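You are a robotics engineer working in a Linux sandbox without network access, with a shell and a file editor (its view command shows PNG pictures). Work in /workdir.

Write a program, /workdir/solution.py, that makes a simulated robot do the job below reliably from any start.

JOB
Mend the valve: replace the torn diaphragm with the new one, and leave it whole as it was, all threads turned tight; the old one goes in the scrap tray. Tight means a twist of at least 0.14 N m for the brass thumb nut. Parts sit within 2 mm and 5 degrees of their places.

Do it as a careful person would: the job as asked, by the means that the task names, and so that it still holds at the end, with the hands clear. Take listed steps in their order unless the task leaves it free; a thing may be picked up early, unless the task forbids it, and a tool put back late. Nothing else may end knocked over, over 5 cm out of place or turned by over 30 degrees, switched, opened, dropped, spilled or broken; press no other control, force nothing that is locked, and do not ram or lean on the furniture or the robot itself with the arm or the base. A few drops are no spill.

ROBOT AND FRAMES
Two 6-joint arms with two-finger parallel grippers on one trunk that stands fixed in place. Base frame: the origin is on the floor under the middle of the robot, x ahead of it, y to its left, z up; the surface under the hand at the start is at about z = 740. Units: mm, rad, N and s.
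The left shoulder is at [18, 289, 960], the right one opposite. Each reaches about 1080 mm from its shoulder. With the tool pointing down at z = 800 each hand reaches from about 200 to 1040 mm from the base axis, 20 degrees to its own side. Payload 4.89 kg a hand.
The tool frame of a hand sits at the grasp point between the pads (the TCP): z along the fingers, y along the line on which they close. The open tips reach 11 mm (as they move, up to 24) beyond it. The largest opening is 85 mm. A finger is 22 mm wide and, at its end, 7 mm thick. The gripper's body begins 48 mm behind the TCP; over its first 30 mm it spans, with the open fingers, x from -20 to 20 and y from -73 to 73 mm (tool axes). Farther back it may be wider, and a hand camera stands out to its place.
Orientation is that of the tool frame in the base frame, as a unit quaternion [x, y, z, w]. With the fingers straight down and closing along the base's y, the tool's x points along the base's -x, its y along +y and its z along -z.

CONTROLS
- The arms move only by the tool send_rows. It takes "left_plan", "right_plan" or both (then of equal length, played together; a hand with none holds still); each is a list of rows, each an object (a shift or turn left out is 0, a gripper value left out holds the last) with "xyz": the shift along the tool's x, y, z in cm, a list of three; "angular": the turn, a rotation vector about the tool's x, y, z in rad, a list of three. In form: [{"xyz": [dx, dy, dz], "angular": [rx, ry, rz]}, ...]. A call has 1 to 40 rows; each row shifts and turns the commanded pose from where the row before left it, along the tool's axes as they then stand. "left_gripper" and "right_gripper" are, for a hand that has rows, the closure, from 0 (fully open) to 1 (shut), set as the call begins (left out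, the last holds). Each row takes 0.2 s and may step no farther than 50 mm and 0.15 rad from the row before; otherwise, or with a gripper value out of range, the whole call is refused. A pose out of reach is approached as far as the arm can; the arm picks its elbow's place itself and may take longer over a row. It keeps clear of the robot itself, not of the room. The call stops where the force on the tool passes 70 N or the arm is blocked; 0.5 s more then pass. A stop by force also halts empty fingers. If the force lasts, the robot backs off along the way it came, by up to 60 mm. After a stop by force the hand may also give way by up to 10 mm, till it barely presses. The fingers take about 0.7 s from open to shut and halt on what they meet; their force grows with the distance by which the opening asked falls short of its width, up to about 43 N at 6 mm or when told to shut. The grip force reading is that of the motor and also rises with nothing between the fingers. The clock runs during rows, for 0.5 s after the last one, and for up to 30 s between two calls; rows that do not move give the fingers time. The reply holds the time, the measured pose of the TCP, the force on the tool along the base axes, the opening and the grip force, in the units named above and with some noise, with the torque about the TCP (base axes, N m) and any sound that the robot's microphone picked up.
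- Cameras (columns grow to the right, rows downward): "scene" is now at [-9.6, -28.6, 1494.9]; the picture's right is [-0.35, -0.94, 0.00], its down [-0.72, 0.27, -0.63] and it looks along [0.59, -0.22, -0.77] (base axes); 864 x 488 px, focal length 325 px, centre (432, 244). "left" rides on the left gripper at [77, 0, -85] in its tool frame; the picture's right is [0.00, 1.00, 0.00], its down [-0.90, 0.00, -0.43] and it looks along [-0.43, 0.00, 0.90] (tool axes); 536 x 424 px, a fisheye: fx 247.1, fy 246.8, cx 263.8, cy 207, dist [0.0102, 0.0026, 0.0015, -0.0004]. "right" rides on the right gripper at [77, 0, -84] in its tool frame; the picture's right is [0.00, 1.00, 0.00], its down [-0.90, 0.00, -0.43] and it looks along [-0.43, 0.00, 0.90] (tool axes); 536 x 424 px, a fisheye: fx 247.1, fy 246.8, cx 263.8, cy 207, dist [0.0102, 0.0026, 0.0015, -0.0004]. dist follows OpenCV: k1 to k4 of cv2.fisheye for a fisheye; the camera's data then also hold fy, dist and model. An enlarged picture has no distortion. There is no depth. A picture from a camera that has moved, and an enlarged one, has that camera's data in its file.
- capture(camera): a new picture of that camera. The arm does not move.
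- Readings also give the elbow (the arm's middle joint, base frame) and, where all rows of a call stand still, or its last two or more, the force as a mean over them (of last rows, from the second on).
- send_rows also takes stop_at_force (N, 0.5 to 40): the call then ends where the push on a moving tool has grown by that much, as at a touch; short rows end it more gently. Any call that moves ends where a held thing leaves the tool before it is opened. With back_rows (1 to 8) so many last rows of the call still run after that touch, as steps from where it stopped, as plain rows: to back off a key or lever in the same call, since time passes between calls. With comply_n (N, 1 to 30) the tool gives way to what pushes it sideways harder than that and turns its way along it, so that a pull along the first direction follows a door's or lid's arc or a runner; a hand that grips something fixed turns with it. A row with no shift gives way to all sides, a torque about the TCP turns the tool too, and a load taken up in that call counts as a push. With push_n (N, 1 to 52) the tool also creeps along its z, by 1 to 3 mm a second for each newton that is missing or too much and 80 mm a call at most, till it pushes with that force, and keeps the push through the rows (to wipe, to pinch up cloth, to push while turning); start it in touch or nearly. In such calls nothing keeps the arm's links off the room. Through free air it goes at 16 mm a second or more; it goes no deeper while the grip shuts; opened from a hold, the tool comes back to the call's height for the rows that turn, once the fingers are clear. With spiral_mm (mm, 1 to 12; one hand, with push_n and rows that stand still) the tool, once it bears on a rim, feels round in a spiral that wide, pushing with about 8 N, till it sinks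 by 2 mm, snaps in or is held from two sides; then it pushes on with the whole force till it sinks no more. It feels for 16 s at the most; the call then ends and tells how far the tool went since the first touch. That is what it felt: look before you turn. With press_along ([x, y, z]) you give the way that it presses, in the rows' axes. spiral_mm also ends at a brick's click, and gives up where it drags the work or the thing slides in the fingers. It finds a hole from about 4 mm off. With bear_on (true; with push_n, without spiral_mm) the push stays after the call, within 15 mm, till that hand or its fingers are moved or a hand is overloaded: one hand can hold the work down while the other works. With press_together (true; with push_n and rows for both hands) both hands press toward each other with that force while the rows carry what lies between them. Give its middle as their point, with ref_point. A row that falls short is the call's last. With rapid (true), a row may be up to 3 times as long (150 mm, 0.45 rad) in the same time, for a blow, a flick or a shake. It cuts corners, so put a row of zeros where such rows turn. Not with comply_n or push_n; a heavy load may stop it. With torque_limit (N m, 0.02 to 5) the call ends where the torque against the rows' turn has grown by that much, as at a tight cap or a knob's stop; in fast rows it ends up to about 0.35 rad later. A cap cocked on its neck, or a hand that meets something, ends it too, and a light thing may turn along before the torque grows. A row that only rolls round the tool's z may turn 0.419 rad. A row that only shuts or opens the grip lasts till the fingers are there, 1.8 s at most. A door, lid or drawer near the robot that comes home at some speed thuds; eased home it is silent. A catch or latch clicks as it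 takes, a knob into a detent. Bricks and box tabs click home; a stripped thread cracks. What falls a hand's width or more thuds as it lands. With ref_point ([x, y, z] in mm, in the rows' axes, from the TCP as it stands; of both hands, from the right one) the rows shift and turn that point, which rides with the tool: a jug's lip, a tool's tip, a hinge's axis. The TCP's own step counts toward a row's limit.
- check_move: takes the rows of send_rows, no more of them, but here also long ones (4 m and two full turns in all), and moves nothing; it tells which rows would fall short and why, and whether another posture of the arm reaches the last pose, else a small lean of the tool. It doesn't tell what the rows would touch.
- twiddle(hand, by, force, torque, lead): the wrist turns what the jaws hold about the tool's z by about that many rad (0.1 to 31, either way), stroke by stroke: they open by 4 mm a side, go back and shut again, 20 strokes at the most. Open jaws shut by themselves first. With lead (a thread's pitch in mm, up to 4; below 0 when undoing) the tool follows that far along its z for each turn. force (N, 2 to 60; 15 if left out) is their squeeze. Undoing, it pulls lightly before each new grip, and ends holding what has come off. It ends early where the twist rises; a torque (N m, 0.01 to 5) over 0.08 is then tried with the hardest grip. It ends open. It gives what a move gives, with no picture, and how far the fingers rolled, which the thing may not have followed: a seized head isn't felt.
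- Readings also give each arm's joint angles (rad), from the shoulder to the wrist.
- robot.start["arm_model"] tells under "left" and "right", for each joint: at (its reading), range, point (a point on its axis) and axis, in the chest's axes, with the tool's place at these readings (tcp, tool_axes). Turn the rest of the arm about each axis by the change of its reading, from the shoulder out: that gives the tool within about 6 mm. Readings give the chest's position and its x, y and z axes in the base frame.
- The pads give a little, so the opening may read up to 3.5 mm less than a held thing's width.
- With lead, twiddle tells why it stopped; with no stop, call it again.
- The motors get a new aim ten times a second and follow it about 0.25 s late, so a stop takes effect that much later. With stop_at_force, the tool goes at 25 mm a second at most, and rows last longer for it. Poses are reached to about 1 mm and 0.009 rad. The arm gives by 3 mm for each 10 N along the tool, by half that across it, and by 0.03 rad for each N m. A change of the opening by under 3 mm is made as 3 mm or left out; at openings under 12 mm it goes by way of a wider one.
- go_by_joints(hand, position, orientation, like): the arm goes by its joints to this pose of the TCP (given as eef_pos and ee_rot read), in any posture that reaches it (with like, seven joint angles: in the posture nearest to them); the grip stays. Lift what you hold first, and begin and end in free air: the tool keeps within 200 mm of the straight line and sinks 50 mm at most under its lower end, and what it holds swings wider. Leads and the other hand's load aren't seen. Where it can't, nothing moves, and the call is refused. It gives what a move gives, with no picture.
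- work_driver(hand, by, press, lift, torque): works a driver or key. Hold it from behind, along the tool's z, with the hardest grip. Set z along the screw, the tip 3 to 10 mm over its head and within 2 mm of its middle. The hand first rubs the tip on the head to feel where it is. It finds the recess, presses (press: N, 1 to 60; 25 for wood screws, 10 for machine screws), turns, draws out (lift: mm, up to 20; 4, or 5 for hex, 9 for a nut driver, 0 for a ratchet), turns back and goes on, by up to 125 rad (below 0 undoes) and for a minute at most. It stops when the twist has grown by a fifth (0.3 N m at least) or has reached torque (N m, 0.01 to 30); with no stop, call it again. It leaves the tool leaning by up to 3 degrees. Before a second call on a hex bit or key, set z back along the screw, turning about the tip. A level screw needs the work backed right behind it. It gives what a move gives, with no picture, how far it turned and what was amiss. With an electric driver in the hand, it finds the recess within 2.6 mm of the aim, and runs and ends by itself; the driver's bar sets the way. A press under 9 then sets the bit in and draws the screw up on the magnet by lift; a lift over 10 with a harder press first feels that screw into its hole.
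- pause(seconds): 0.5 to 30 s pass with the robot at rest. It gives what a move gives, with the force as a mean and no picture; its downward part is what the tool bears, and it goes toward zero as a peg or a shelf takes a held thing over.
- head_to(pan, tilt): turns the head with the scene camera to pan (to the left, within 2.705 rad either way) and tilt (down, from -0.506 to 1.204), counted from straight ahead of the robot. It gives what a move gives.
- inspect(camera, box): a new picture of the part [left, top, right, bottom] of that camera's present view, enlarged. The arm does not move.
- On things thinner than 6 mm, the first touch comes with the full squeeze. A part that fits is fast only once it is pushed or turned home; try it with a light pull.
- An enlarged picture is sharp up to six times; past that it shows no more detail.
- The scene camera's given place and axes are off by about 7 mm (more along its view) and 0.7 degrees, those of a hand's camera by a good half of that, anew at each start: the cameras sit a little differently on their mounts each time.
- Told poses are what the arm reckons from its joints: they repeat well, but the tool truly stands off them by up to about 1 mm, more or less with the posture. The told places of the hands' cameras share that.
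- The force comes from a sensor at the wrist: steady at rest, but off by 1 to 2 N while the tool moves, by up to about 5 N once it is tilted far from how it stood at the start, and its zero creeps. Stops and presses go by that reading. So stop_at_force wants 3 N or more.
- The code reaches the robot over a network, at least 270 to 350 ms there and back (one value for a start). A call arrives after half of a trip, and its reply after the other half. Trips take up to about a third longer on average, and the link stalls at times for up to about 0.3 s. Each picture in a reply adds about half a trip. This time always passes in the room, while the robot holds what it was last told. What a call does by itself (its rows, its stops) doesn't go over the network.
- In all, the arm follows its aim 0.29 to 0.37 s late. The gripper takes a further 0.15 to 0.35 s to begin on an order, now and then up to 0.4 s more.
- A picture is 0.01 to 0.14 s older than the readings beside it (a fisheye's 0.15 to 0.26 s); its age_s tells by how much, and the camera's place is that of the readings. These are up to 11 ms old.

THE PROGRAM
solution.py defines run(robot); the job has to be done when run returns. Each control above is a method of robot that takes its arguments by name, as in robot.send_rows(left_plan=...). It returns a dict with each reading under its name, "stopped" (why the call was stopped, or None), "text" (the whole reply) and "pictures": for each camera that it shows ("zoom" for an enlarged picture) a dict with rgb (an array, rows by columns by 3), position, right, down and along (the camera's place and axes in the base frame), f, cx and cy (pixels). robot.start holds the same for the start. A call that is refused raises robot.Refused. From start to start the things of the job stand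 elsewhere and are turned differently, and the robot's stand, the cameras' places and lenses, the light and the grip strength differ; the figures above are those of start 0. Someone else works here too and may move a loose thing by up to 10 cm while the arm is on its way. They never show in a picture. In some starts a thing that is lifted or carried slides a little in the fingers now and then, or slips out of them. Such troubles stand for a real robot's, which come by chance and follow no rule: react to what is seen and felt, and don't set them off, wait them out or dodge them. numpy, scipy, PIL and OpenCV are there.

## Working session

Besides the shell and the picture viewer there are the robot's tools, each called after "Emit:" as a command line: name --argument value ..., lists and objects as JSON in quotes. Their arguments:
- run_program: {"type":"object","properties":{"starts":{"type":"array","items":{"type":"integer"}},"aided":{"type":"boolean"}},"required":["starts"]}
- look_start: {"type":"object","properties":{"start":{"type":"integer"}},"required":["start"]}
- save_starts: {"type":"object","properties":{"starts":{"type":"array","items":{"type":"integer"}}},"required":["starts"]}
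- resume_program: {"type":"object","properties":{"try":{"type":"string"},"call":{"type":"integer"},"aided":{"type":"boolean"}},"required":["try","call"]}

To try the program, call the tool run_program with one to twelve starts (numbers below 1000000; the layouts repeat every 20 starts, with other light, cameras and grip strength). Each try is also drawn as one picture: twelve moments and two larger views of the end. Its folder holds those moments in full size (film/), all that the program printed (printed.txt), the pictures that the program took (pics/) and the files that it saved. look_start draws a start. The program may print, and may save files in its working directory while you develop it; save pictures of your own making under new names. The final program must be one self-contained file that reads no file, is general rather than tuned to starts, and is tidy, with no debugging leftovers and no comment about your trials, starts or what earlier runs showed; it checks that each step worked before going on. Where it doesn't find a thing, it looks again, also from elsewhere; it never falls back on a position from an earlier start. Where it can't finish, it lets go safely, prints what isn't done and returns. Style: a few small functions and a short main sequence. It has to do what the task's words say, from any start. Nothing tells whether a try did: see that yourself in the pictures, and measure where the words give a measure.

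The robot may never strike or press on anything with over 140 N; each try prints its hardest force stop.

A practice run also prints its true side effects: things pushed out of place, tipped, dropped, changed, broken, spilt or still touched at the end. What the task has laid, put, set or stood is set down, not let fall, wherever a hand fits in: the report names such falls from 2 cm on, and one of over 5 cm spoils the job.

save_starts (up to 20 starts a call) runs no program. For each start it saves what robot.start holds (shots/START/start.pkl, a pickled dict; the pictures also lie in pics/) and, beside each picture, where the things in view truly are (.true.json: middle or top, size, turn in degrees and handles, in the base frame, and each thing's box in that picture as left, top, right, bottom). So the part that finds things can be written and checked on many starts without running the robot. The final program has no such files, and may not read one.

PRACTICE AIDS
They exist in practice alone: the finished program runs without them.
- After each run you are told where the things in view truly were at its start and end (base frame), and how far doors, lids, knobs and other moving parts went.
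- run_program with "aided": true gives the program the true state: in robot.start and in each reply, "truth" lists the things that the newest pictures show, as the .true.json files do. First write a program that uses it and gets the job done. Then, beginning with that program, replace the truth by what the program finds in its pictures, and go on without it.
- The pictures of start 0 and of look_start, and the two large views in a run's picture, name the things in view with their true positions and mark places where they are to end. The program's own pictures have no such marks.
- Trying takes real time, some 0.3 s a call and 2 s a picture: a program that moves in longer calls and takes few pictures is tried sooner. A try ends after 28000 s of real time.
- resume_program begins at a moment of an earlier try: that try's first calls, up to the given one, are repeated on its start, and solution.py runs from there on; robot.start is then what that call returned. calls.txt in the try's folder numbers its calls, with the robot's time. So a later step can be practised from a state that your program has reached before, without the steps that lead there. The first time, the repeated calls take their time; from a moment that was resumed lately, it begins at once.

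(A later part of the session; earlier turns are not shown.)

```bash
cd /workdir && cat dev/harness.py dev/s_drop.py dev/s_189.py dev/sum.sh build.sh; ls runs | tail -50; cat runs/038_start1002/printed.txt
```

```text
# ================================================================ development harness
import time as _time, sys as _sys, pickle as _pickle, traceback as _tb
np.set_printoptions(precision=2, suppress=True, linewidth=220)
_DEV = dict(truth={}, n=0, clock=0, t0=_time.time(), cell=None, k=0)
_LOG = open('log.txt', 'w')
def _log(*a):
    print(f"[{_DEV['n']:4d} {_DEV['clock']:5.0f}s {_time.time()-_DEV['t0']:5.0f}r]", *a, file=_LOG, flush=True)
_print = print
def print(*a, **k):
    if 'file' not in k: _log('PRINT', *a)
    if not str(a[0]).startswith(('Not done', 'Trying')): _print(*a, **k)
_TN = {'cover': 'valve cover', 'front thumb nut': 'brass thumb nut', 'back thumb nut': 'brass thumb nut'}
def _truth(part, near=None):
    n = _TN.get(part.name, part.name)
    c = [t for t in _DEV['truth'] if n in t['name'] and 'centre' in t]
    if not c: return None
    return min(c, key=lambda t: np.linalg.norm(np.array(t['centre']) - near)) if near is not None else c[0]
def _err(part, pose):
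    if pose is None: return 'None'
    mid = carried(pose, part.shape.middle + ((0, -5.5, 0) if 'cylinder' in part.name else 0)); t = _truth(part, mid)
    s = f"at {mid} tilt {np.degrees(tilt_of(pose)):.1f} yaw {np.degrees(yaw_of(pose)):.1f}"
    return s + (f" | err {mid - t['centre']} tilt {t.get('tilt')} yaw {t['yaw']}" if t else '')
def _overlay(view, shape, pose, others, tag):
    im = view.picture['rgb'].copy()
    if pose is not None:
        for u, v in seen_edges(view, shape, pose, others)[1]: cv2.circle(im, (int(u * 8), int(v * 8)), 8, (255, 0, 255), -1, cv2.LINE_AA, 3)
    _DEV['k'] += 1
    cv2.imwrite(f"ov_{_DEV['k']:03d}_{_DEV['n']}_{tag.replace(' ', '_')}.jpg", im[..., ::-1])
class _Robot:
    def __init__(s, r): s._r = r; s.start = r.start; s.Refused = r.Refused; _DEV['truth'] = r.start.get('truth', [])
    def __getattr__(s, k):
        def call(**kw):
            if _DEV['n'] > _DEV.get('limit', 1400): raise RuntimeError('call limit')
            r = getattr(s._r, k)(**kw); _DEV['n'] += 1; _DEV['clock'] = r.get('clock', _DEV['clock']); _DEV['truth'] = r.get('truth', _DEV['truth'])
            h = 'right' if 'right_plan' in kw or kw.get('hand') == 'right' else 'left'
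            if 'clock' in r and ('spiral_mm' in kw or r['stopped'] and 'changed by as' not in r['stopped'] or r.get('heard') or _DEV.get('verbose')):
                _log('   call', k, h, np.array(r[h + '_eef_pos']), 'F', r[h + '_contact_force'], 'o', r[h + '_opening'], (r['stopped'] or '')[:70], r.get('heard') or '')
            return r
        return call
def _wrap(name, after):
    f = globals()[name]
    def g(*a, **k):
        try: r = f(*a, **k)
        except (Trouble, Stuck) as e:
            _log(name, 'raised', e); raise
        after(r, *a, **k); return r
    g.__name__ = name
    globals()[name] = g
def _a_agree(r, views, shape, pose, others): _DEV['agree'] = (np.array(r), views, shape, pose, others)
def _last(tag, save=False):
    r, views, shape, pose, others = _DEV['agree']
    for v in views: _overlay(v, shape, pose, others, tag)
    if save: _pickle.dump([(v.picture, v.pose, v.hand[1], [tuple(q) for q in v.hand[0].prisms]) for v in views] + [pose, [([tuple(q) for q in s.prisms], p) for s, p in others], _DEV['truth']], open(f"dump_{_DEV['k']:03d}.pkl", 'wb'))
    return f"agree {r} ov{_DEV['k']}"
_wrap('agreement', _a_agree)
_wrap('calibrate', lambda r, cell, arm, t: _log('calibrate', arm.name, t.pose[:3, 3], f"{np.degrees(yaw_of(t.pose)):.2f}", arm.mount[:3, 3], _last('calib')))
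_wrap('recognise_standing', lambda r, kit, t, views, place, least: _log('standing', t.name, len(views), _err(t, r), r is not None and (agreement(views, t.shape, r, kit.bodies(t)), _last(t.name, True))[1]))
_wrap('recognise_part', lambda r, kit, t, views, place: _log('recognise', t.name, place, _err(t, r), _last('rec ' + t.name, True)))
_wrap('confirm', lambda r, kit, t, views: _log('confirm', t.name, len(views), _err(t, _DEV['agree'][3]), r, _last('conf ' + t.name, not r or _DEV.get('dump'))))
_wrap('check_hold', lambda r, arm: _log('hold', arm.load.name, carried(arm.hold, arm.load.shape.middle), f"lean {np.degrees(lean_of(arm.hold)):.1f}", _err(arm.load, arm.pose @ arm.hold).split('|')[-1], r, _last('hold ' + arm.load.name, not r or _DEV.get('dump'))))
_wrap('take', lambda r, arm, part, tool, w: _log('take', part.name, carried(arm.hold, part.shape.middle), f"lean {np.degrees(lean_of(arm.hold)):.1f} o {arm.opening}"))
_wrap('best_grasp', lambda r, cell, p, arms: r and _log('grasp', p.name, r[0].name, r[1][:3, 3], np.degrees(r[0].coordinates(r[1])[3:]), r[2]))
_wrap('lower', lambda r, arm, tool, b, f: _log('lower', arm.load.name, f"{r:.2f}", 'xy', (arm.pose - tool)[:2, 3], 'F', arm.force))
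_wrap('insert', lambda r, arm, seat: _log('inserted', _err(arm.load, seat)))
_wrap('turn_nut', lambda r, kit, arm, nut, way, sq, **o: _log('stroke', way, f"o {arm.opening} F {arm.force - r}", _err(nut, nut.pose).split('|')[-1]))
_cf = comes_free
def comes_free(arm, unloaded):
    z = arm.pose[2, 3]; r = _cf(arm, unloaded); _log('pull', r, f'dF {arm.force[2] - unloaded[2]:.1f} dz {arm.pose[2, 3] - z:.2f} o {arm.opening}', arm.stopped or ''); return r
_wrap('looks_bare', lambda r, arm, spot: r or _log('not bare', spot))
for _n in ('take_off', 'throw_away', 'put_in', 'look_into', 'screw_on', 'tighten'):
    _wrap(_n, lambda r, cell, p, _n=_n: (_log('=====', _n, p.name, _err(p, p.pose)), _save(cell)))
def _save(cell):
    _pickle.dump(dict(poses={t.name: t.pose for t in cell.kit.things}, mounts=[a.mount for a in cell.arms], riders=[t.name for t in cell.kit.riders], start=_DEV['start']), open(f"state_{_DEV['n']}.pkl", 'wb'))
def _restore(cell, path):
    d = _pickle.load(open(path, 'rb'))
    for t in cell.kit.things: t.pose = d['poses'][t.name]
    for a, m in zip(cell.arms, d['mounts']): a.mount = m
    cell.kit.riders = [t for t in cell.kit.riders if d['riders'] and (d['riders'] == 2 or t.name in d['riders'])]
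def _resume(robot, path, start=None):
    d = _pickle.load(open(path, 'rb'))
    robot.start = _DEV['start'] = d.get('start') or _pickle.load(open(f'/workdir/shots/{start}/start.pkl', 'rb'))
    cell = Cell(robot); _restore(cell, path)
    r = robot.pause(seconds=0.5)
    for a in cell.arms: a.note(r)
    return cell
def _steps(cell, a, b=None):
    for step, part in plan(cell.kit)[a:b]: persist(cell, step, part)
_run = run
def run(robot):
    _DEV['start'] = dict(robot.start)
    try:
        (globals().get('_scenario') or _run)(_Robot(robot))
    except Exception:
        _log(_tb.format_exc()[-900:])
    _log('end')
_rng = None
def _scenario(robot):
    global _rng
    _rng = np.random.default_rng(int(abs(sum(robot.start['left_eef_pos']) * 10)) + _DEV.get('salt', 0))
    send = Arm.send
    def dropping(self, rows, opening=None, **o):
        moving = sum(np.abs(r.get('xyz', [0])).sum() for r in rows)
        if self.load and _DEV.get('drops', 0) < 4 and len(rows) >= 4 and moving > 2 and 'push_n' not in o and _rng.random() < (0.14 if o.get('stop_at_force') == 25 else 0.03):
            k = int(_rng.integers(1, len(rows) - 1)); part = self.load
            send(self, rows[:k], **o)
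            _DEV['drops'] = _DEV.get('drops', 0) + 1
            _log('INJECT drop', part.name, carried(self.pose @ self.hold, part.shape.middle) - _DEV['cell'].kit.valve.pose[:3, 3])
            send(self, rows[k:k + 2], min(85, self.width + 8)); send(self, [{}], self.width - 7)
        send(self, rows, opening, **o)
    Arm.send = dropping
    init = Cell.__init__
    def keep(self, robot): init(self, robot); _DEV['cell'] = self
    Cell.__init__ = keep
    _run(robot)
def _scenario(robot):
    cell = _resume(robot, '/workdir/runs/036_start189/state_603.pkl')
    _steps(cell, 13, 17)
#!/bin/bash
# sum.sh RUN : short account of each start
for d in /workdir/runs/$1_start*; do echo "--- $(basename $d) $(tail -1 $d/log.txt | cut -c1-20)"; grep -E "INJECT|left the tool|PRINT (Try|Stop|While)|recognise|False|passed its limit|Error|blocked" $d/log.txt | grep -vE "slipped out|pull False" | sed -E 's/ at \[[^]]*\]//; s/yaw [-0-9.]*//g; s/ +/ /g; s/ [0-9]+s [0-9]+r\]/]/' | cut -c1-${2:-125} | tail -n +2 | head -${3:-14}; done
#!/bin/bash
# build.sh [extra files...]  -> solution.py
cd /workdir; cat src/*.py "$@" > solution.py; python3 -m py_compile solution.py && wc -l solution.py
033_start163
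034_start164
034_start165
034_start166
034_start167
034_start168
034_start169
034_start170
034_start171
034_start172
034_start173
034_start174
034_start175
035_start176
035_start177
035_start178
035_start179
035_start180
035_start181
035_start182
035_start183
035_start184
035_start185
035_start186
035_start191
036_start187
036_start188
036_start189
036_start190
036_start192
036_start193
036_start194
036_start195
036_start196
036_start197
036_start198
036_start199
037_start189
038_start1000
038_start1001
038_start1002
038_start1003
038_start1004
038_start1005
038_start1006
038_start1007
038_start1008
038_start1009
038_start1010
038_start1011
Trying again: the front thumb nut slipped out of the fingers.
Trying again: the torn diaphragm slipped out of the fingers.
Trying again: the air cylinder slipped out of the fingers.
Trying again: the stroke sleeve is not where it was.
Trying again: the stroke sleeve is not where it was.
Trying again: the stroke sleeve is not where it was.
Trying again: the stroke sleeve is not where it was.
Trying again: the stroke sleeve is not where it was.
Trying again: the stroke sleeve is not where it was.
Trying again: the stroke sleeve is not where it was.
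Trying again: the stroke sleeve is not where it was.
Trying again: the stroke sleeve is not where it was.
Trying again: the stroke sleeve is not where it was.
Trying again: the stroke sleeve is not where it was.
Trying again: the stroke sleeve is not where it was.
Trying again: the stroke sleeve is not where it was.
Trying again: the stroke sleeve is not where it was.
Trying again: the stroke sleeve is not where it was.
Stopped: the stroke sleeve does not get to its place.
Not done: look into the air cylinder.
Not done: put in the piston.
Not done: put in the stroke sleeve.
Not done: put in the cover.
Not done: screw on the front thumb nut.
Not done: screw on the back thumb nut.
Not done: tighten the front thumb nut.
Not done: tighten the back thumb nut.
```

```bash
cd /workdir && ls runs/038_start1002 runs/038_start1002/film; grep -n -i -E "left the tool|thud|heard" runs/038_start1002/calls.txt | cut -c1-250 | head -20; head -5 runs/038_start1002/calls.txt | cut -c1-250; wc -l runs/038_start1002/calls.txt; ls runs/038_start1002/pics | wc -l
```

```text
runs/038_start1002:
calls.txt
film
film.png
pics
printed.txt
solution.py

runs/038_start1002/film:
00_0s.png
01_58s.png
02_113s.png
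03_189s.png
04_270s.png
05_427s.png
06_587s.png
07_893s.png
08_1050s.png
09_1254s.png
10_1552s.png
11_1814s.png
1 2.5 s send_rows
2 5.5 s send_rows
3 7.6 s send_rows
4 7.9 s capture
5 10.9 s send_rows
825 runs/038_start1002/calls.txt
598
```

```bash
cd /workdir && grep -h -E "INJECT drop air cyl|air cylinder slipped" runs/*/log.txt runs/*/printed.txt | wc -l; grep -l -E "INJECT drop air cyl|air cylinder slipped" runs/*/log.txt runs/*/printed.txt; echo; cat runs/03[2-8]_start*/log.txt runs/038*/printed.txt 2>/dev/null | grep -E "Trying again.*slipped" | sed -E 's/.*Trying again: //' | sort | uniq -c
```

```text
51
runs/027_start114/log.txt
runs/028_start120/log.txt
runs/028_start122/log.txt
runs/033_start153/log.txt
runs/033_start154/log.txt
runs/033_start155/log.txt
runs/033_start156/log.txt
runs/033_start162/log.txt
runs/033_start163/log.txt
runs/034_start165/log.txt
runs/034_start172/log.txt
runs/034_start175/log.txt
runs/036_start189/log.txt
runs/036_start193/log.txt
runs/036_start195/log.txt
runs/036_start199/log.txt
runs/027_start114/printed.txt
runs/038_start1002/printed.txt

     17 the air cylinder slipped out of the fingers.
     21 the back thumb nut slipped out of the fingers.
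     16 the cover slipped out of the fingers.
      8 the front thumb nut slipped out of the fingers.
     14 the guide plate slipped out of the fingers.
      3 the new diaphragm slipped out of the fingers.
      2 the stroke sleeve slipped out of the fingers.
     33 the thrust pad slipped out of the fingers.
     17 the torn diaphragm slipped out of the fingers.
```

View /workdir/runs/038_start1002/film.png

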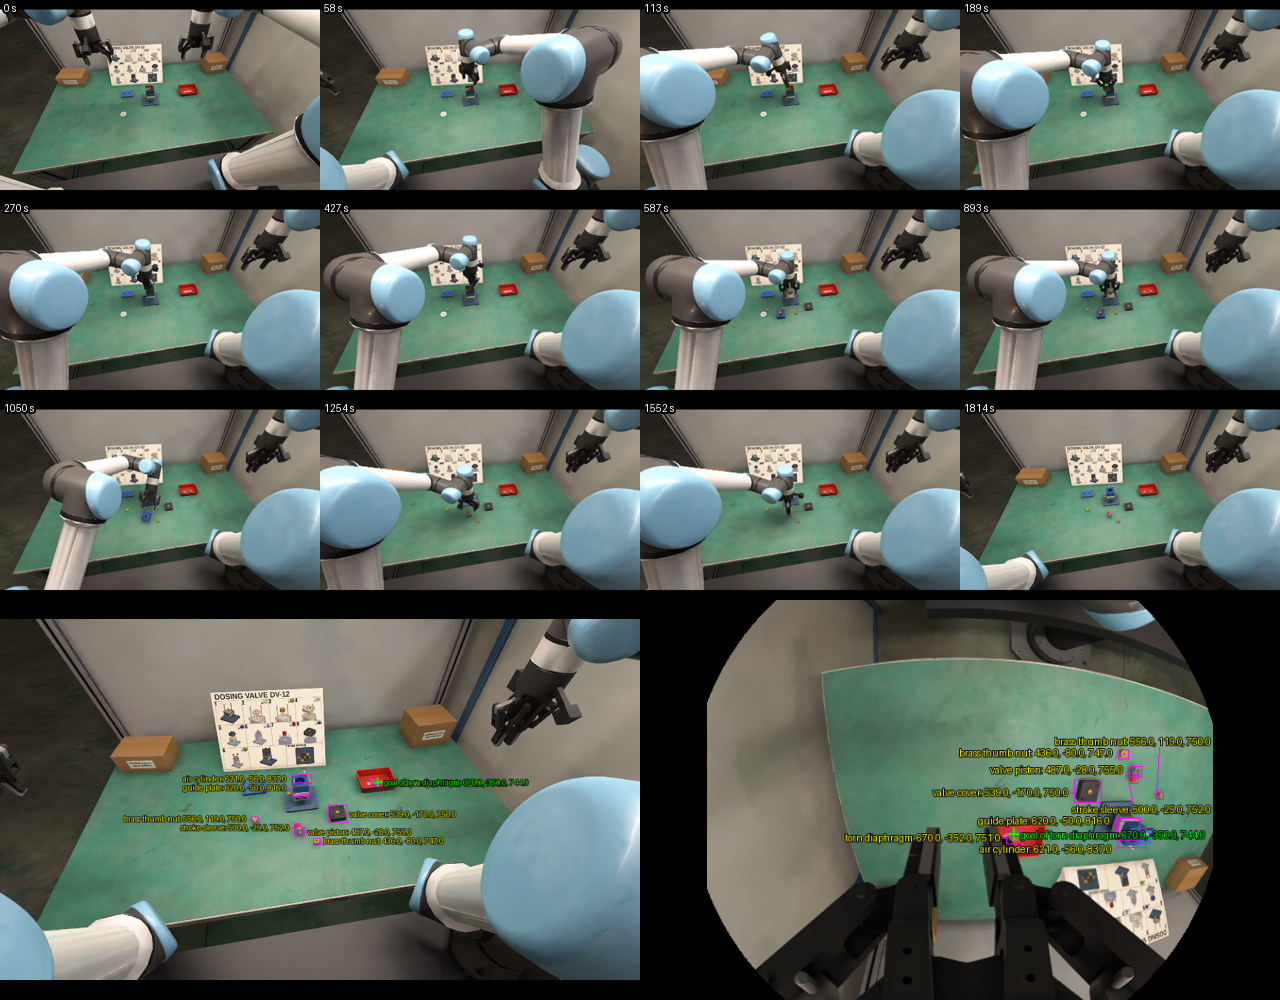

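```bash
cd /workdir && for r in 027_start114 028_start120 028_start122 033_start153 033_start154 033_start155 033_start156 033_start162 033_start163 034_start165 034_start172 034_start175 036_start189 036_start193 036_start195 036_start199; do echo "--- $r"; grep -E "INJECT drop air|air cylinder slipped|recognise (air cyl|stroke sl|piston)|Stopped|mended" runs/$r/log.txt | sed -E 's/ +/ /g; s/ [0-9]+s [0-9]+r\]/]/; s/agree.*//' | cut -c1-190 | head -7; done; cat runs/038_start1002/calls.txt | awk '{print $4}' | sort | uniq -c
```

```text
--- 027_start114
[ 482] INJECT drop air cylinder [-159.18 -79.69 76.31]
[ 484] PRINT Trying again: the air cylinder slipped out of the fingers.
[ 503] recognise air cylinder [497.3 -9.75 757.21] at [509.16 -31.51 755.04] tilt 0.3 yaw 0.6 | err [0.16 1.49 0.04] tilt 0 yaw -90.0 
[ 511] INJECT drop air cylinder [-71.79 -34.3 161.66]
[ 513] PRINT Trying again: the air cylinder slipped out of the fingers.
[ 532] recognise air cylinder [586.59 43.74 757.7 ] at [587.83 20.22 754.85] tilt 0.3 yaw 1.1 | err [-0.17 1.22 -0.15] tilt 0 yaw -89.0 
[ 577] recognise piston [670.5 51.48 845.21] None 
--- 028_start120
[ 235] INJECT drop air cylinder [-60.08 139.54 114.21]
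[ 237] PRINT Trying again: the air cylinder slipped out of the fingers.
[ 250] recognise air cylinder [511.04 89.79 757.94] None 
[ 268] recognise air cylinder [458.09 84.73 758.26] at [444.8 75.51 755.05] tilt 0.1 yaw -24.8 | err [-0.2 -0.49 0.05] tilt 0 yaw -115.0 
[ 660] PRINT The valve is mended.
--- 028_start122
[ 247] INJECT drop air cylinder [ 0.29 -0.08 131.3 ]
[ 249] PRINT Trying again: the air cylinder slipped out of the fingers.
[ 262] recognise air cylinder [620.26 -50.46 842.18] at [619.31 -55.59 837.16] tilt 0.0 yaw 0.8 | err [-0.69 -0.59 0.16] tilt 0 yaw -89.0 
[ 269] INJECT drop air cylinder [ -0.2 0.18 118.97]
[ 271] PRINT Trying again: the air cylinder slipped out of the fingers.
[ 284] recognise air cylinder [618.4 -50.18 840.95] at [620.03 -55.84 837.5 ] tilt 0.0 yaw 0.4 | err [ 0.03 -0.84 0.5 ] tilt 0 yaw -90.0 
[ 293] INJECT drop air cylinder [-17.46 -7.56 167.81]
--- 033_start153
[ 231] PRINT Trying again: the air cylinder slipped out of the fingers.
[ 244] recognise air cylinder [719.46 50.07 840.77] at [718.87 44.91 837.26] tilt 0.1 yaw 0.8 | err [-1.13 -0.09 0.26] tilt 0 yaw -89.0 
[ 455] INJECT drop air cylinder [ -99.79 -120.69 19.3 ]
[ 461] INJECT drop air cylinder [ -8.5 -6.69 168.92]
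[ 463] PRINT Trying again: the air cylinder slipped out of the fingers.
[ 476] recognise air cylinder [718.41 48.6 841.77] None 
[ 494] recognise air cylinder [590.18 -82.53 755.14] at [595.74 -80.03 765.24] tilt 161.5 yaw 2.2 | err [-0.26 -0.03 0.24] tilt 162 yaw -2.0 
--- 033_start154
[ 445] INJECT drop air cylinder [-161.5 -100.41 30.7 ]
[ 447] PRINT Trying again: the air cylinder slipped out of the fingers.
[ 460] recognise air cylinder [508.15 -51.42 756.34] at [510.74 -61.05 754.39] tilt 0.1 yaw -0.8 | err [-1.26 -0.05 -0.61] tilt 0 yaw -91.0 
[ 788] PRINT The valve is mended.
--- 033_start155
[ 429] INJECT drop air cylinder [-180.48 -80.81 25.8 ]
[ 560] INJECT drop air cylinder [-259.74 119.79 56.9 ]
[ 562] lower raised the air cylinder slipped out of the fingers
[ 562] PRINT Trying again: the air cylinder slipped out of the fingers.
[ 575] recognise air cylinder [459.43 168.68 756.65] at [454.7 154.28 754.75] tilt 0.1 yaw -12.0 | err [-0.3 -0.72 -0.25] tilt 0 yaw -102.0 
[ 590] INJECT drop air cylinder [ 0.46 0.28 115.42]
[ 622] recognise air cylinder [459.8 168.43 754.45] at [459.72 163.15 754.77] tilt 0.0 yaw -0.1 | err [-0.28 -0.85 -0.23] tilt 0 yaw -90.0 
--- 033_start156
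[ 414] INJECT drop air cylinder [-159.21 -99.29 60.3 ]
[ 416] PRINT Trying again: the air cylinder slipped out of the fingers.
[ 429] recognise air cylinder [460.61 -98.75 756.05] at [ 459.52 -103.59 755.01] tilt 0.1 yaw 0.6 | err [0.52 0.41 0.01] tilt 0 yaw -90.0 
[ 438] INJECT drop air cylinder [-128.01 -79.64 160.68]
[ 440] PRINT Trying again: the air cylinder slipped out of the fingers.
[ 453] recognise air cylinder [524.22 -59.7 756.82] at [508.61 -82.21 754.69] tilt 0.2 yaw 6.4 | err [ 0.61 0.79 -0.31] tilt 0 yaw -84.0 
[ 509] recognise stroke sleeve [621.74 -0.31 876.93] at [619.89 -0.32 854.3 ] tilt 2.9 yaw -6.2 | err [-0.11 0.68 -0.7 ] tilt 3 yaw -82.0 
--- 033_start162
[ 257] INJECT drop air cylinder [-120.7 100.96 150.3 ]
[ 259] PRINT Trying again: the air cylinder slipped out of the fingers.
[ 272] recognise air cylinder [499.27 49.72 756.11] at [512.11 28.89 754.73] tilt 0.1 yaw -8.9 | err [ 0.11 -0.11 -0.27] tilt 0 yaw -99.0 
[ 780] PRINT The valve is mended.
--- 033_start163
[ 508] INJECT drop air cylinder [-120.67 139.71 30. ]
[ 510] PRINT Trying again: the air cylinder slipped out of the fingers.
[ 523] recognise air cylinder [549.52 139.65 756.12] at [551.19 133.37 755.3 ] tilt 0.2 yaw 1.1 | err [ 0.19 -0.63 0.3 ] tilt 0 yaw -89.0 
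[ 734] PRINT The valve is mended.
--- 034_start165
[ 232] PRINT Trying again: the air cylinder slipped out of the fingers.
[ 245] recognise air cylinder [668.21 -1.01 841.96] at [668.69 -6.48 838.21] tilt 0.1 yaw -0.3 | err [-0.31 -0.48 1.21] tilt 0 yaw -90.0 
[ 810] PRINT The valve is mended.
--- 034_start172
[ 482] INJECT drop air cylinder [-159. -99.97 18. ]
[ 610] PRINT Stopped: there is no room for the air cylinder.
--- 034_start175
[ 434] INJECT drop air cylinder [-180.72 -80.58 29.1 ]
[ 436] PRINT Trying again: the air cylinder slipped out of the fingers.
[ 449] recognise air cylinder [539.59 -31.22 757.78] at [542.66 -36.78 755.28] tilt 0.1 yaw 1.1 | err [-0.34 -0.78 0.28] tilt 0 yaw -89.0 
[ 705] PRINT The valve is mended.
--- 036_start189
[ 426] INJECT drop air cylinder [-159.97 -100.56 19.2 ]
[ 460] recognise air cylinder [660.17 189.81 754.74] at [660.33 184.45 755.1 ] tilt 0.1 yaw 1.0 | err [ 0.33 -0.55 0.1 ] tilt 0 yaw -89.0 
[ 468] INJECT drop air cylinder [-60.27 139.78 115.86]
[ 470] PRINT Trying again: the air cylinder slipped out of the fingers.
[ 483] recognise air cylinder [660.1 189.09 757.49] at [647.96 192.96 754.9 ] tilt 0.1 yaw 2.2 | err [-0.04 -0.04 -0.1 ] tilt 0 yaw -88.0 
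[ 490] INJECT drop air cylinder [-72.65 149.09 24.37]
[ 495] PRINT Trying again: the air cylinder slipped out of the fingers.
--- 036_start193
[ 256] INJECT drop air cylinder [ 1.03 0.21 122.5 ]
[ 258] PRINT Trying again: the air cylinder slipped out of the fingers.
[ 271] recognise air cylinder [721.07 50.19 841.77] at [720.02 44.98 837.03] tilt 0.1 yaw 0.0 | err [ 0.02 -0.02 0.03] tilt 0 yaw -90.0 
[ 278] INJECT drop air cylinder [ 1.02 -0.02 121.66]
[ 280] PRINT Trying again: the air cylinder slipped out of the fingers.
[ 293] recognise air cylinder [720.45 50.16 841.33] at [720. 44.57 837.36] tilt 0.3 yaw -0.1 | err [-0. 0.57 0.36] tilt 0 yaw -90.0 
[ 673] PRINT The valve is mended.
--- 036_start195
[ 406] INJECT drop air cylinder [-180.21 -79.49 77.3 ]
[ 408] PRINT Trying again: the air cylinder slipped out of the fingers.
[ 421] recognise air cylinder [541.07 -30.52 756.55] at [509. -62.94 756.35] tilt 0.2 yaw -7.7 | err [ 1. -0.94 1.35] tilt 0 yaw -97.0 
[ 648] PRINT The valve is mended.
--- 036_start199
[ 307] INJECT drop air cylinder [-47.89 29.8 168.8 ]
[ 309] PRINT Trying again: the air cylinder slipped out of the fingers.
[ 324] recognise air cylinder [539.41 49.6 757.15] at [528.58 41.01 755.52] tilt 0.1 yaw -0.0 | err [-0.42 0.01 0.52] tilt 0 yaw -90.0 
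[ 704] PRINT The valve is mended.
    157 capture
    139 inspect
    529 send_rows
```

```bash
cd /workdir && ls pics | head -80; ls runs/038_start1002/pics | tail -30; cat dev/sheet.py dev/redo.py
```

```text
a.png
b.png
sheet0.png
sheet1.png
855_zoom.json
855_zoom.png
858_left.json
858_left.png
859_zoom.json
859_zoom.png
862_left.json
862_left.png
863_zoom.json
863_zoom.png
866_left.json
866_left.png
867_zoom.json
867_zoom.png
871_left.json
871_left.png
872_zoom.json
872_zoom.png
875_left.json
875_left.png
876_zoom.json
876_zoom.png
879_left.json
879_left.png
880_zoom.json
880_zoom.png
883_left.json
883_left.png
884_zoom.json
884_zoom.png
import sys
from PIL import Image, ImageDraw
# usage: sheet.py out cols scale files...
out, cols, scale = sys.argv[1], int(sys.argv[2]), float(sys.argv[3])
ims=[Image.open(f).convert('RGB') for f in sys.argv[4:]]
ims=[i.resize((int(i.width*scale),int(i.height*scale)),Image.LANCZOS) if scale!=1 else i for i in ims]
w=max(i.width for i in ims); h=max(i.height for i in ims)
rows=(len(ims)+cols-1)//cols
W=Image.new('RGB',(w*cols,h*rows))
for k,i in enumerate(ims):
    ImageDraw.Draw(i).text((3,3),sys.argv[4+k].split('/')[-1],fill=(255,0,255))
    W.paste(i,((k%cols)*w,(k//cols)*h))
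W.save('/workdir/pics/'+out)
"""re-run confirm / hold fits on dumps: redo.py run [filter]"""
from vt import *
import os,re
G=load_src(); globals().update(G)
def load_dump(f):
    d=pickle.load(open(f,'rb')); pose,others,truth=d[-3:]
    views=[]
    for pic,vp,hp,hpr in d[:-3]:
        v=View(pic,np.eye(4),(Shape(*[Prism(*q) for q in hpr]),hp)); v.pose=vp; views.append(v)
    others=[(Shape(*[Prism(*q) for q in pr]),p) for pr,p in others]
    k=f[-7:-4]; tag=os.path.basename(glob.glob(os.path.dirname(f)+f'/ov_{k}_*')[0])[:-4].split('_',3)[2:]
    kind=tag[0] if tag[0] in('hold','conf','rec') else tag[1].split('_')[0]
    name=os.path.basename(glob.glob(os.path.dirname(f)+f'/ov_{k}_*')[0])[:-4].split('_',4)[4].replace('_',' ')
    return views,pose,others,truth,kind,name
TN={'cover':'valve cover','front thumb nut':'brass thumb nut','back thumb nut':'brass thumb nut'}
def err(part,pose,truth):
    mid=carried(pose,part.shape.middle+((0,-5.5,0) if 'cyl' in part.name else 0))
    c=[t for t in truth if TN.get(part.name,part.name) in t['name'] and 'centre' in t]
    return mid-min(c,key=lambda t:np.linalg.norm(mid-t['centre']))['centre'] if c else None
if __name__=='__main__':
    kit=Kit(); ims=[]
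    for f in sorted(sum([glob.glob(f'/workdir/runs/{r}*/dump_*.pkl') for r in sys.argv[1].split(',')],[])):
        views,pose,others,truth,kind,name=load_dump(f)
        if len(sys.argv)>2 and not re.search(sys.argv[2],kind+' '+name+' '+f): continue
        part=next(t for t in kit.things if t.name==name); e0=err(part,pose,truth)
        if kind=='conf':
            part.pose=pose; kit.bodies=lambda *a: others; ok=confirm(kit,part,views); p=part.pose if ok else pose
        elif kind=='hold':
            class A: pass
            a=A(); a.load=part; a.pose=views[0].hand[1]; a.hold=np.linalg.inv(a.pose)@pose; a.look_at=lambda *x: views[0]; ok=check_hold(a); p=a.pose@a.hold
        else: continue
        print(f[14:17],f[-7:-4],kind,name,ok,'old',e0,'new',err(part,p,truth),f"tilt {np.degrees(tilt_of(p)):.1f} yaw {np.degrees(yaw_of(p)):.1f}",np.array(agreement(views,part.shape,p,others)))
        ims.append(overlay(G,views[0],part.shape,p,1,others))
    if ims: sheet(ims[:15],5,size=330)
```

```bash
cd /workdir && python3 dev/sheet.py a.png 4 0.5 runs/038_start1002/pics/{855,859,863,867,872,876,880,884}_zoom.png; ls runs | head -20; ls runs/00*/pics | grep zoom | head
```

```text
002_start0
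003_start0
004_start0
005_start0
006_start0
007_start0
008_start0
009_start0
009_start10
009_start2
009_start3
009_start5
009_start6
009_start7
009_start9
010_start0
010_start10
010_start2
010_start3
010_start5
001_zoom.json
001_zoom.png
002_zoom.json
002_zoom.png
003_zoom.json
003_zoom.png
004_zoom.json
004_zoom.png
005_zoom.json
005_zoom.png
```

View /workdir/pics/a.png

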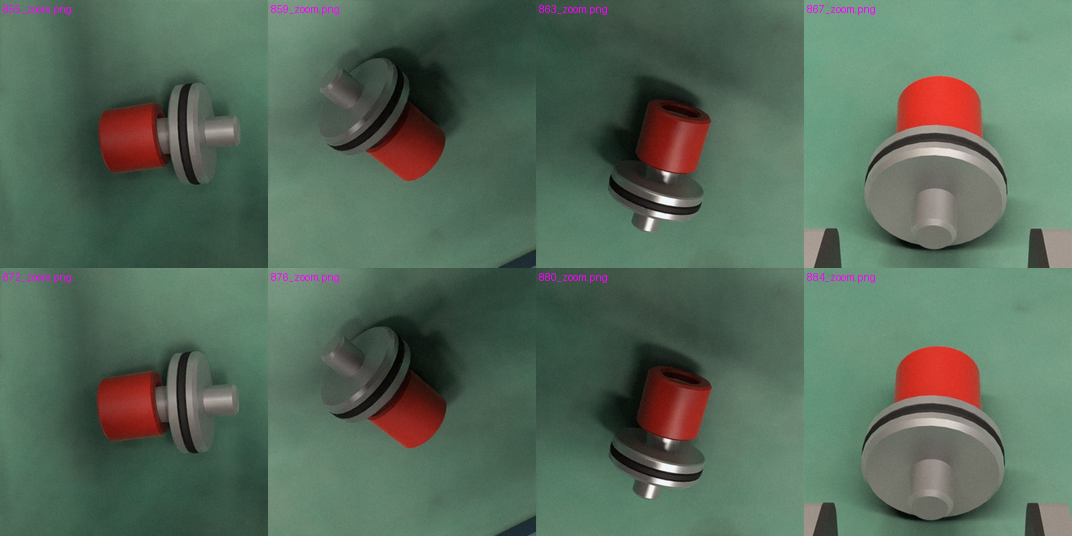

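```bash
cd /workdir && sed -E 's/ +/ /g; s/ [0-9]+s [0-9]+r\]/]/' runs/037_start189/log.txt | cut -c1-200 | head -60; echo; sed -E 's/ +/ /g; s/ [0-9]+s [0-9]+r\]/]/' runs/033_start153/log.txt | cut -c1-200 | sed -n '/recognise air cylinder \[590/,$p' | grep -vE "stroke (1|-1)|pull " | head -50
```

```text
[ 9] confirm stroke sleeve 2 at [714.89 49.62 852.67] tilt 5.2 yaw 178.2 | err [ 95.89 -167.38 96.67] tilt 90 yaw -115.0 False agree [0.28 0. ] ov2
[ 21] recognise stroke sleeve [720.62 49.05 852.34] None agree [0.33 0. ] ov5
[ 39] recognise stroke sleeve [616.94 218.54 752.53] at [619.62 217.06 756.33] tilt 87.6 yaw -73.0 | err [0.62 0.06 0.33] tilt 90 yaw -115.0 agree [0.82 0.4 ] ov8
[ 39] grasp stroke sleeve left [601.77 224.98 770.59] [-23.91 -45. 0. ] 22
[ 43] confirm stroke sleeve 1 at [619.62 216.89 756.33] tilt 87.6 yaw 155.4 | err [ 0.62 -0.11 0.33] tilt 90 yaw -115.0 True agree [0.89 0.84] ov9
[ 45] take stroke sleeve [-2.98 0. 24.3 ] lean 42.3 o 20.4
[ 49] not bare [660.12 169.41 739.74]
[ 53] not bare [600.12 -30.59 739.74]
[ 56] not bare [600.12 149.41 739.74]
[ 59] not bare [540.12 49.41 739.74]
[ 63] hold stroke sleeve [-1.96 0. 25.87] lean 39.4 err [-0.72 -2.47 -1.54] tilt 2 yaw -60.0 True agree [0.84 0.6 ] ov10
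[ 64] lower stroke sleeve 18.59 xy [ 0.62 -0.46] F [-0.7 -0.4 -1. ]
[ 64] PRINT Trying again: the stroke sleeve does not come to rest where it should.
[ 68] not bare [540.12 -10.59 739.74]
[ 71] not bare [540.12 109.41 739.74]
[ 74] not bare [580.12 -90.59 739.74]
[ 77] not bare [560.12 189.41 739.74]
[ 82] hold stroke sleeve [-1.92 0. 25.79] lean 39.4 err [-0.64 -2.13 -1.74] tilt 5 yaw -60.0 True agree [0.82 0.9 ] ov11
[ 83] lower stroke sleeve 18.48 xy [1.71 0.25] F [-1.2 -0.5 -1. ]
[ 98] recognise stroke sleeve [ 661.53 -170.46 751.77] at [ 661.23 -166.36 768.02] tilt 0.3 yaw -85.1 | err [ 0.23 -0.36 -0.98] tilt 1 yaw -60.0 agree [0.86 0.85] ov14
[ 98] grasp stroke sleeve left [ 661.23 -166.36 793.36] [-30. 0. 0.] 22
[ 102] confirm stroke sleeve 1 at [ 661.1 -166.45 768.02] tilt 0.0 yaw 1.8 | err [ 0.1 -0.45 -0.98] tilt 1 yaw -60.0 True agree [0.79 0.82] ov15
[ 104] take stroke sleeve [-1.24 0. 25.68] lean 0.2 o 21.2
[ 110] hold stroke sleeve [-2.37 -0. 26.86] lean 2.1 err [ 0.93 -0.79 -2.17] tilt 1 yaw -60.0 True agree [0.88 0.45] ov16
[ 111] lower stroke sleeve 17.33 xy [0.61 0.22] F [-1.1 -0.9 -0.6]
[ 111] PRINT Trying again: the stroke sleeve does not come to rest where it should.
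[ 117] hold stroke sleeve [-2.38 0. 26.83] lean 2.0 err [ 0.72 -0.84 -2.24] tilt 1 yaw -60.0 True agree [0.86 0.38] ov17
[ 118] lower stroke sleeve 17.95 xy [-0.25 0.7 ] F [-0.3 -0.8 0.3]
[ 133] recognise stroke sleeve [ 599.94 -149.81 751.2 ] at [ 598.41 -148.64 768.05] tilt 0.7 yaw -1.9 | err [ 0.41 -0.64 -0.95] tilt 1 yaw -60.0 agree [0.86 0.83] ov20
[ 133] grasp stroke sleeve left [ 598.41 -148.64 793.4 ] [-30. 0. 0.] 22
[ 137] confirm stroke sleeve 1 at [ 598.26 -148.69 768.05] tilt 0.0 yaw 1.3 | err [ 0.26 -0.69 -0.95] tilt 1 yaw -60.0 True agree [0.82 0.79] ov21
[ 139] take stroke sleeve [-0.67 0. 24.85] lean -0.0 o 21.2
[ 145] hold stroke sleeve [-1.04 0. 25.48] lean 0.8 err [ 0.68 0. -1.8 ] tilt 1 yaw -60.0 True agree [0.89 0.32] ov22
[ 146] lower stroke sleeve 18.35 xy [ 0.06 -0.03] F [ 0.1 -1.4 0.1]
[ 146] PRINT Trying again: the stroke sleeve does not come to rest where it should.
[ 152] hold stroke sleeve [-1.21 0. 25.65] lean 0.8 err [ 1.16 -1.15 -1.49] tilt 1 yaw -60.0 True agree [0.9 0.45] ov23
[ 153] lower stroke sleeve 17.88 xy [-0.07 0.08] F [-0.2 -1.5 0.4]
[ 168] recognise stroke sleeve [520.15 -70.47 751.14] at [518.08 -69.53 768.33] tilt 0.7 yaw -0.1 | err [ 0.08 -0.53 -0.67] tilt 1 yaw -60.0 agree [0.85 0.8 ] ov26
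[ 168] grasp stroke sleeve left [518.08 -69.53 793.68] [-30. 0. 0.] 22
[ 172] confirm stroke sleeve 1 at [518.79 -69.97 768.33] tilt 0.0 yaw -1.3 | err [ 0.79 -0.97 -0.67] tilt 1 yaw -60.0 True agree [0.82 0.75] ov27
[ 174] take stroke sleeve [-0.5 0. 25.27] lean -0.1 o 21.2
[ 178] not bare [520.12 -70.59 739.74]
[ 181] not bare [480.12 49.41 739.74]
[ 184] not bare [500.12 149.41 739.74]
[ 187] not bare [580.12 249.41 739.74]
[ 191] hold stroke sleeve [-0.11 -0. 26.22] lean 1.2 err [ 0.54 -0.87 -1.42] tilt 1 yaw -60.0 True agree [0.9 0.5] ov28
[ 192] lower stroke sleeve 18.23 xy [-0.1 0.22] F [-0.2 -1.1 0.1]
[ 192] PRINT Trying again: the stroke sleeve does not come to rest where it should.
[ 198] hold stroke sleeve [-0.72 -0. 26.87] lean 1.6 err [ 0.86 -0.9 -2.08] tilt 1 yaw -60.0 True agree [0.89 0.45] ov29
[ 199] lower stroke sleeve 17.57 xy [ 0.16 -0.3 ] F [-0.6 -0.8 0.2]
[ 214] recognise stroke sleeve [ 540.24 -130.95 750.82] at [ 538. -129.75 768.24] tilt 1.0 yaw -102.1 | err [-0. -0.75 -0.76] tilt 1 yaw -59.0 agree [0.83 0.81] ov32
[ 214] grasp stroke sleeve left [ 538. -129.75 793.59] [-45. 0. 0.] 22
[ 218] confirm stroke sleeve 1 at [ 537.98 -129.57 768.24] tilt 0.0 yaw 0.7 | err [-0.02 -0.57 -0.76] tilt 1 yaw -59.0 True agree [0.82 0.82] ov33
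[ 220] take stroke sleeve [ 0.2 -0. 26.36] lean -0.2 o 21.2
[ 226] hold stroke sleeve [-0.3 -0. 27.29] lean 1.5 err [ 0.56 -0.49 -1.39] tilt 1 yaw -60.0 True agree [0.86 0.59] ov34
[ 227] lower stroke sleeve 18.16 xy [-0.43 -0.21] F [ 0.1 -0.6 -0.1]
[ 227] PRINT Trying again: the stroke sleeve does not come to rest where it should.
[ 231] not bare [740.12 -70.59 739.74]
[ 235] not bare [460.12 109.41 739.74]
[ 238] not bare [520.12 229.41 739.74]

[ 494] recognise air cylinder [590.18 -82.53 755.14] at [595.74 -80.03 765.24] tilt 161.5 yaw 2.2 | err [-0.26 -0.03 0.24] tilt 162 yaw -2.0 agree [0.96 0.91] ov74
[ 494] grasp air cylinder left [582.8 -78.9 770.68] [-157.6 57.44 25.28] 56
[ 498] confirm air cylinder 1 at [595.46 -80.05 765.24] tilt 161.5 yaw 2.2 | err [-0.54 -0.05 0.24] tilt 162 yaw -2.0 True agree [0.96 0.99] ov75
[ 500] call send_rows left [582.4 -80.5 777.1] F [-1.7, 1.8, -1.7] o 56.0 stopped in row 1 (left hand): the arm was blocked (forearm on somethin 
[ 500] take air cylinder [-5.18 0. 11.71] lean -106.3 o 56.0
[ 506] hold air cylinder [-4.55 0. 13.62] lean -107.7 err [-0.63 0.32 -0.26] tilt 63 yaw -66.0 True agree [0.91 0.96] ov76
[ 508] lower air cylinder -0.37 xy [-0.64 0.07] F [-0.2 1.3 0.2]
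[ 524] recognise air cylinder [658.66 -89.9 757.67] at [654.48 -83.02 755.29] tilt 0.2 yaw 23.7 | err [-0.52 -0.02 0.29] tilt 0 yaw -66.0 agree [0.95 0.85] ov79
[ 524] grasp air cylinder left [652.27 -77.98 764.03] [-66.3 0. 0. ] 56
[ 528] confirm air cylinder 1 at [654.53 -83.19 755.3 ] tilt 0.0 yaw 23.7 | err [-0.47 -0.19 0.3 ] tilt 0 yaw -66.0 True agree [1. 0.88] ov80
[ 530] take air cylinder [-0.23 0. 9.3 ] lean 0.3 o 56.0
[ 536] hold air cylinder [0.14 0. 8.86] lean 0.2 err [-0.54 0.17 -0.04] tilt 0 yaw -90.0 True agree [0.92 0.93] ov81
[ 540] lower air cylinder 0.06 xy [0.46 0.15] F [-0.5 1.8 6.8]
[ 540] inserted at [719.27 44.51 837.47] tilt 0.0 yaw -0.1 | err [-0.73 0.51 0.47] tilt 0 yaw -90.0
[ 550] confirm air cylinder 2 at [719.08 44.15 837.06] tilt 0.2 yaw -0.4 | err [-0.92 0.15 0.06] tilt 0 yaw -90.0 True agree [1. 0.84] ov83
[ 550] ===== put_in air cylinder at [719.08 44.15 837.06] tilt 0.2 yaw -0.4 | err [-0.92 0.15 0.06] tilt 0 yaw -90.0
[ 558] confirm stroke sleeve 2 at [720.14 49.06 851.38] tilt 2.0 yaw -0.5 | err [155.14 162.06 101.38] tilt 90 yaw -43.0 False agree [0.27 0. ] ov85
[ 570] recognise stroke sleeve [719.17 49.64 852.57] None agree [0.44 0. ] ov88
[ 588] recognise stroke sleeve [ 561.16 -113.18 750.91] at [ 563.96 -112.51 749.73] tilt 89.8 yaw 169.2 | err [-1.04 0.49 -0.27] tilt 90 yaw -43.0 agree [0.82 0.71] ov91
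[ 588] grasp stroke sleeve left [ 550.2 -127.28 764. ] [-132.96 60. -0. ] 22
[ 592] confirm stroke sleeve 1 at [ 565.16 -111.87 749.73] tilt 89.8 yaw -133.6 | err [ 0.16 1.13 -0.27] tilt 90 yaw -43.0 True agree [0.9 0.97] ov92
[ 594] take stroke sleeve [-3.19 0. 24.61] lean -29.9 o 20.5
[ 601] hold stroke sleeve [-4.48 0. 23.64] lean -29.4 err [ 0.54 -2.9 -0.98] tilt 2 yaw -5.0 True agree [0.73 0.9 ] ov93
[ 603] lower stroke sleeve -1.14 xy [0.33 0.59] F [-0.1 1.7 0.3]
[ 608] confirm stroke sleeve 1 at [638.19 -45.9 749.97] tilt 0.0 yaw -72.7 | err [-0.81 1.1 0.97] tilt 0 yaw -5.0 True agree [0.93 0.95] ov94
[ 608] ===== look_into air cylinder at [719.08 44.15 837.06] tilt 0.2 yaw -0.4 | err [-0.92 0.15 0.06] tilt 0 yaw -90.0
[ 621] recognise piston [719.14 49.64 845.07] None agree [0.47 0.02] ov97
[ 640] recognise piston [ 909.48 -102.7 758.37] None agree [0. 0.] ov100
[ 654] recognise piston [756.19 100.12 759.9 ] None agree [0.33 0.71] ov103
[ 667] recognise piston [646.36 199.98 768.88] None agree [0. 0.] ov106
[ 680] recognise piston [719.29 50.01 845.47] None agree [0.49 0. ] ov109
[ 696] recognise piston [932.05 76.68 760.67] None agree [0.38 0.1 ] ov112
[ 710] recognise piston [ 930.31 -117.62 756.23] None agree [0. 0.] ov115
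[ 711] PRINT Trying again: the other arm does not get out of the way.
[ 723] recognise piston [719.14 49.64 845.07] None agree [0.47 0. ] ov118
[ 742] recognise piston [ 932.25 -104.7 757.72] None agree [0. 0.] ov121
[ 755] recognise piston [646.44 200.84 769.13] None agree [0. 0.] ov124
[ 769] recognise piston [942.54 71.52 760.17] None agree [0. 0.] ov127
[ 781] recognise piston [719.29 50.01 845.47] None agree [0.46 0.01] ov130
[ 798] recognise piston [952.05 93. 757.36] None agree [0.27 0.33] ov133
[ 811] recognise piston [681.62 67.05 761.5 ] None agree [0.79 0. ] ov136
[ 826] recognise piston [924.36 84.78 775.14] None agree [0.31 0.32] ov139
[ 842] recognise piston [946.22 64.54 790.41] None agree [0.46 0.09] ov142
[ 855] recognise piston [763.25 94.9 760.06] None agree [0.36 0.69] ov145
[ 868] recognise piston [652.99 172.83 767.29] None agree [0. 0.] ov148
[ 884] recognise piston [946.49 238.04 757.08] None agree [0.48 0.47] ov151
[ 896] recognise piston [673.94 200.89 766.14] None agree [0. 0.] ov154
[ 909] recognise piston [952.7 263.81 758.29] None agree [0.2 0.71] ov157
[ 924] recognise piston [586.5 -92.6 757.79] at [586.69 -91.9 753.71] tilt 115.4 yaw 157.5 | err [-0.31 0.1 -0.29] tilt 115 yaw -20.0 agree [0.7 0.68] ov160
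[ 924] grasp piston left [ 571.1 -113.33 765.97] [ 53.98 -45. 0. ] 12
```

```bash
cd /workdir && for f in $(grep -l "take stroke sleeve" runs/*/log.txt); do echo "--- $f"; sed -E 's/ +/ /g; s/ [0-9]+s [0-9]+r\]/]/; s/agree.*//' $f | grep -E "(recognise|lower|take|=====.*) (stroke sleeve|piston)|Stopped|mended" | grep -v "None" | cut -c1-160 | head -9; done 2>/dev/null | head -120
```

```text
--- runs/033_start153/log.txt
[ 272] ===== take_off piston at [619.23 -70.69 763.47] tilt 0.0 yaw 0.7 | err [-0.77 -0.69 2.47] tilt 0 yaw -90.0
[ 588] recognise stroke sleeve [ 561.16 -113.18 750.91] at [ 563.96 -112.51 749.73] tilt 89.8 yaw 169.2 | err [-1.04 0.49 -0.27] tilt 90 yaw -43.0 
[ 594] take stroke sleeve [-3.19 0. 24.61] lean -29.9 o 20.5
[ 603] lower stroke sleeve -1.14 xy [0.33 0.59] F [-0.1 1.7 0.3]
[ 924] recognise piston [586.5 -92.6 757.79] at [586.69 -91.9 753.71] tilt 115.4 yaw 157.5 | err [-0.31 0.1 -0.29] tilt 115 yaw -20.0 
[ 930] take piston [-10.89 0. 28.21] lean 70.5 o 11.2
[ 938] lower piston 0.45 xy [ 0.8 -0.33] F [0.4 2.5 0. ]
[ 950] take piston [ 0.43 -0. 34.82] lean -0.3 o 12.0
[ 960] lower piston -1.10 xy [-0.04 0.45] F [-0.1 0.4 0.8]
--- runs/033_start156/log.txt
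[ 258] ===== take_off piston at [460.69 -99.44 762.75] tilt 0.0 yaw 0.8 | err [-0.31 0.56 1.75] tilt 0 yaw -90.0
[ 487] ===== put_in piston at [620.62 0.61 845.12] tilt 0.1 yaw 0.5 | err [-0.38 0.61 0.12] tilt 0 yaw -89.0
[ 493] take stroke sleeve [ 0.11 0. 25.77] lean -0.1 o 21.8
[ 509] recognise stroke sleeve [621.74 -0.31 876.93] at [619.89 -0.32 854.3 ] tilt 2.9 yaw -6.2 | err [-0.11 0.68 -0.7 ] tilt 3 yaw -82.0 
[ 515] take stroke sleeve [-0.09 0. 25.08] lean -0.0 o 22.6
[ 531] recognise stroke sleeve [620.77 -0.8 876.92] at [616.57 -7.92 857.7 ] tilt 35.5 yaw -20.7 | err [ 0.57 1.08 -0.3 ] tilt 35 yaw -79.0 
[ 548] recognise stroke sleeve [620.61 0.6 852.62] at [616.46 -8.06 857.72] tilt 34.7 yaw -9.8 | err [ 0.46 0.94 -0.28] tilt 35 yaw -79.0 
[ 565] recognise stroke sleeve [620.61 0.6 852.62] at [616.52 -7.89 857.41] tilt 34.8 yaw -10.7 | err [ 0.52 1.11 -0.59] tilt 35 yaw -79.0 
[ 582] recognise stroke sleeve [620.61 0.6 852.62] at [616.38 -8.06 857.53] tilt 34.7 yaw -30.3 | err [ 0.38 0.94 -0.47] tilt 35 yaw -79.0 
--- runs/036_start189/log.txt
[ 253] ===== take_off piston at [559.66 -51.29 762.74] tilt 0.0 yaw 179.9 | err [-0.34 -0.29 1.74] tilt 0 yaw -90.0
[ 641] recognise stroke sleeve [616.8 218.58 752.52] at [619.81 217.09 756.26] tilt 88.9 yaw 124.1 | err [0.81 0.09 0.26] tilt 90 yaw -115.0 
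[ 677] recognise stroke sleeve [617.22 218.53 752.52] at [619.69 217.15 756.78] tilt 87.4 yaw 147.1 | err [0.69 0.15 0.78] tilt 90 yaw -115.0 
[ 683] take stroke sleeve [-4.97 0. 23.46] lean 42.8 o 20.4
[ 701] lower stroke sleeve 18.61 xy [-0.42 0.78] F [ 0. -1.2 0.3]
[ 719] lower stroke sleeve 18.09 xy [ 0.71 -0. ] F [-0.1 -0.8 0.9]
[ 737] lower stroke sleeve 17.89 xy [ 0.52 -0.24] F [-0.7 -1. 0.8]
[ 755] lower stroke sleeve 17.22 xy [ 0.26 -0.1 ] F [-1.1 -0.8 1.1]
[ 773] lower stroke sleeve 16.37 xy [0.66 0.08] F [-0.4 -0.9 0.5]
--- runs/037_start189/log.txt
[ 39] recognise stroke sleeve [616.94 218.54 752.53] at [619.62 217.06 756.33] tilt 87.6 yaw -73.0 | err [0.62 0.06 0.33] tilt 90 yaw -115.0 
[ 45] take stroke sleeve [-2.98 0. 24.3 ] lean 42.3 o 20.4
[ 64] lower stroke sleeve 18.59 xy [ 0.62 -0.46] F [-0.7 -0.4 -1. ]
[ 83] lower stroke sleeve 18.48 xy [1.71 0.25] F [-1.2 -0.5 -1. ]
[ 98] recognise stroke sleeve [ 661.53 -170.46 751.77] at [ 661.23 -166.36 768.02] tilt 0.3 yaw -85.1 | err [ 0.23 -0.36 -0.98] tilt 1 yaw -60.0 
[ 104] take stroke sleeve [-1.24 0. 25.68] lean 0.2 o 21.2
[ 111] lower stroke sleeve 17.33 xy [0.61 0.22] F [-1.1 -0.9 -0.6]
[ 118] lower stroke sleeve 17.95 xy [-0.25 0.7 ] F [-0.3 -0.8 0.3]
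[ 133] recognise stroke sleeve [ 599.94 -149.81 751.2 ] at [ 598.41 -148.64 768.05] tilt 0.7 yaw -1.9 | err [ 0.41 -0.64 -0.95] tilt 1 yaw -60.0 
```

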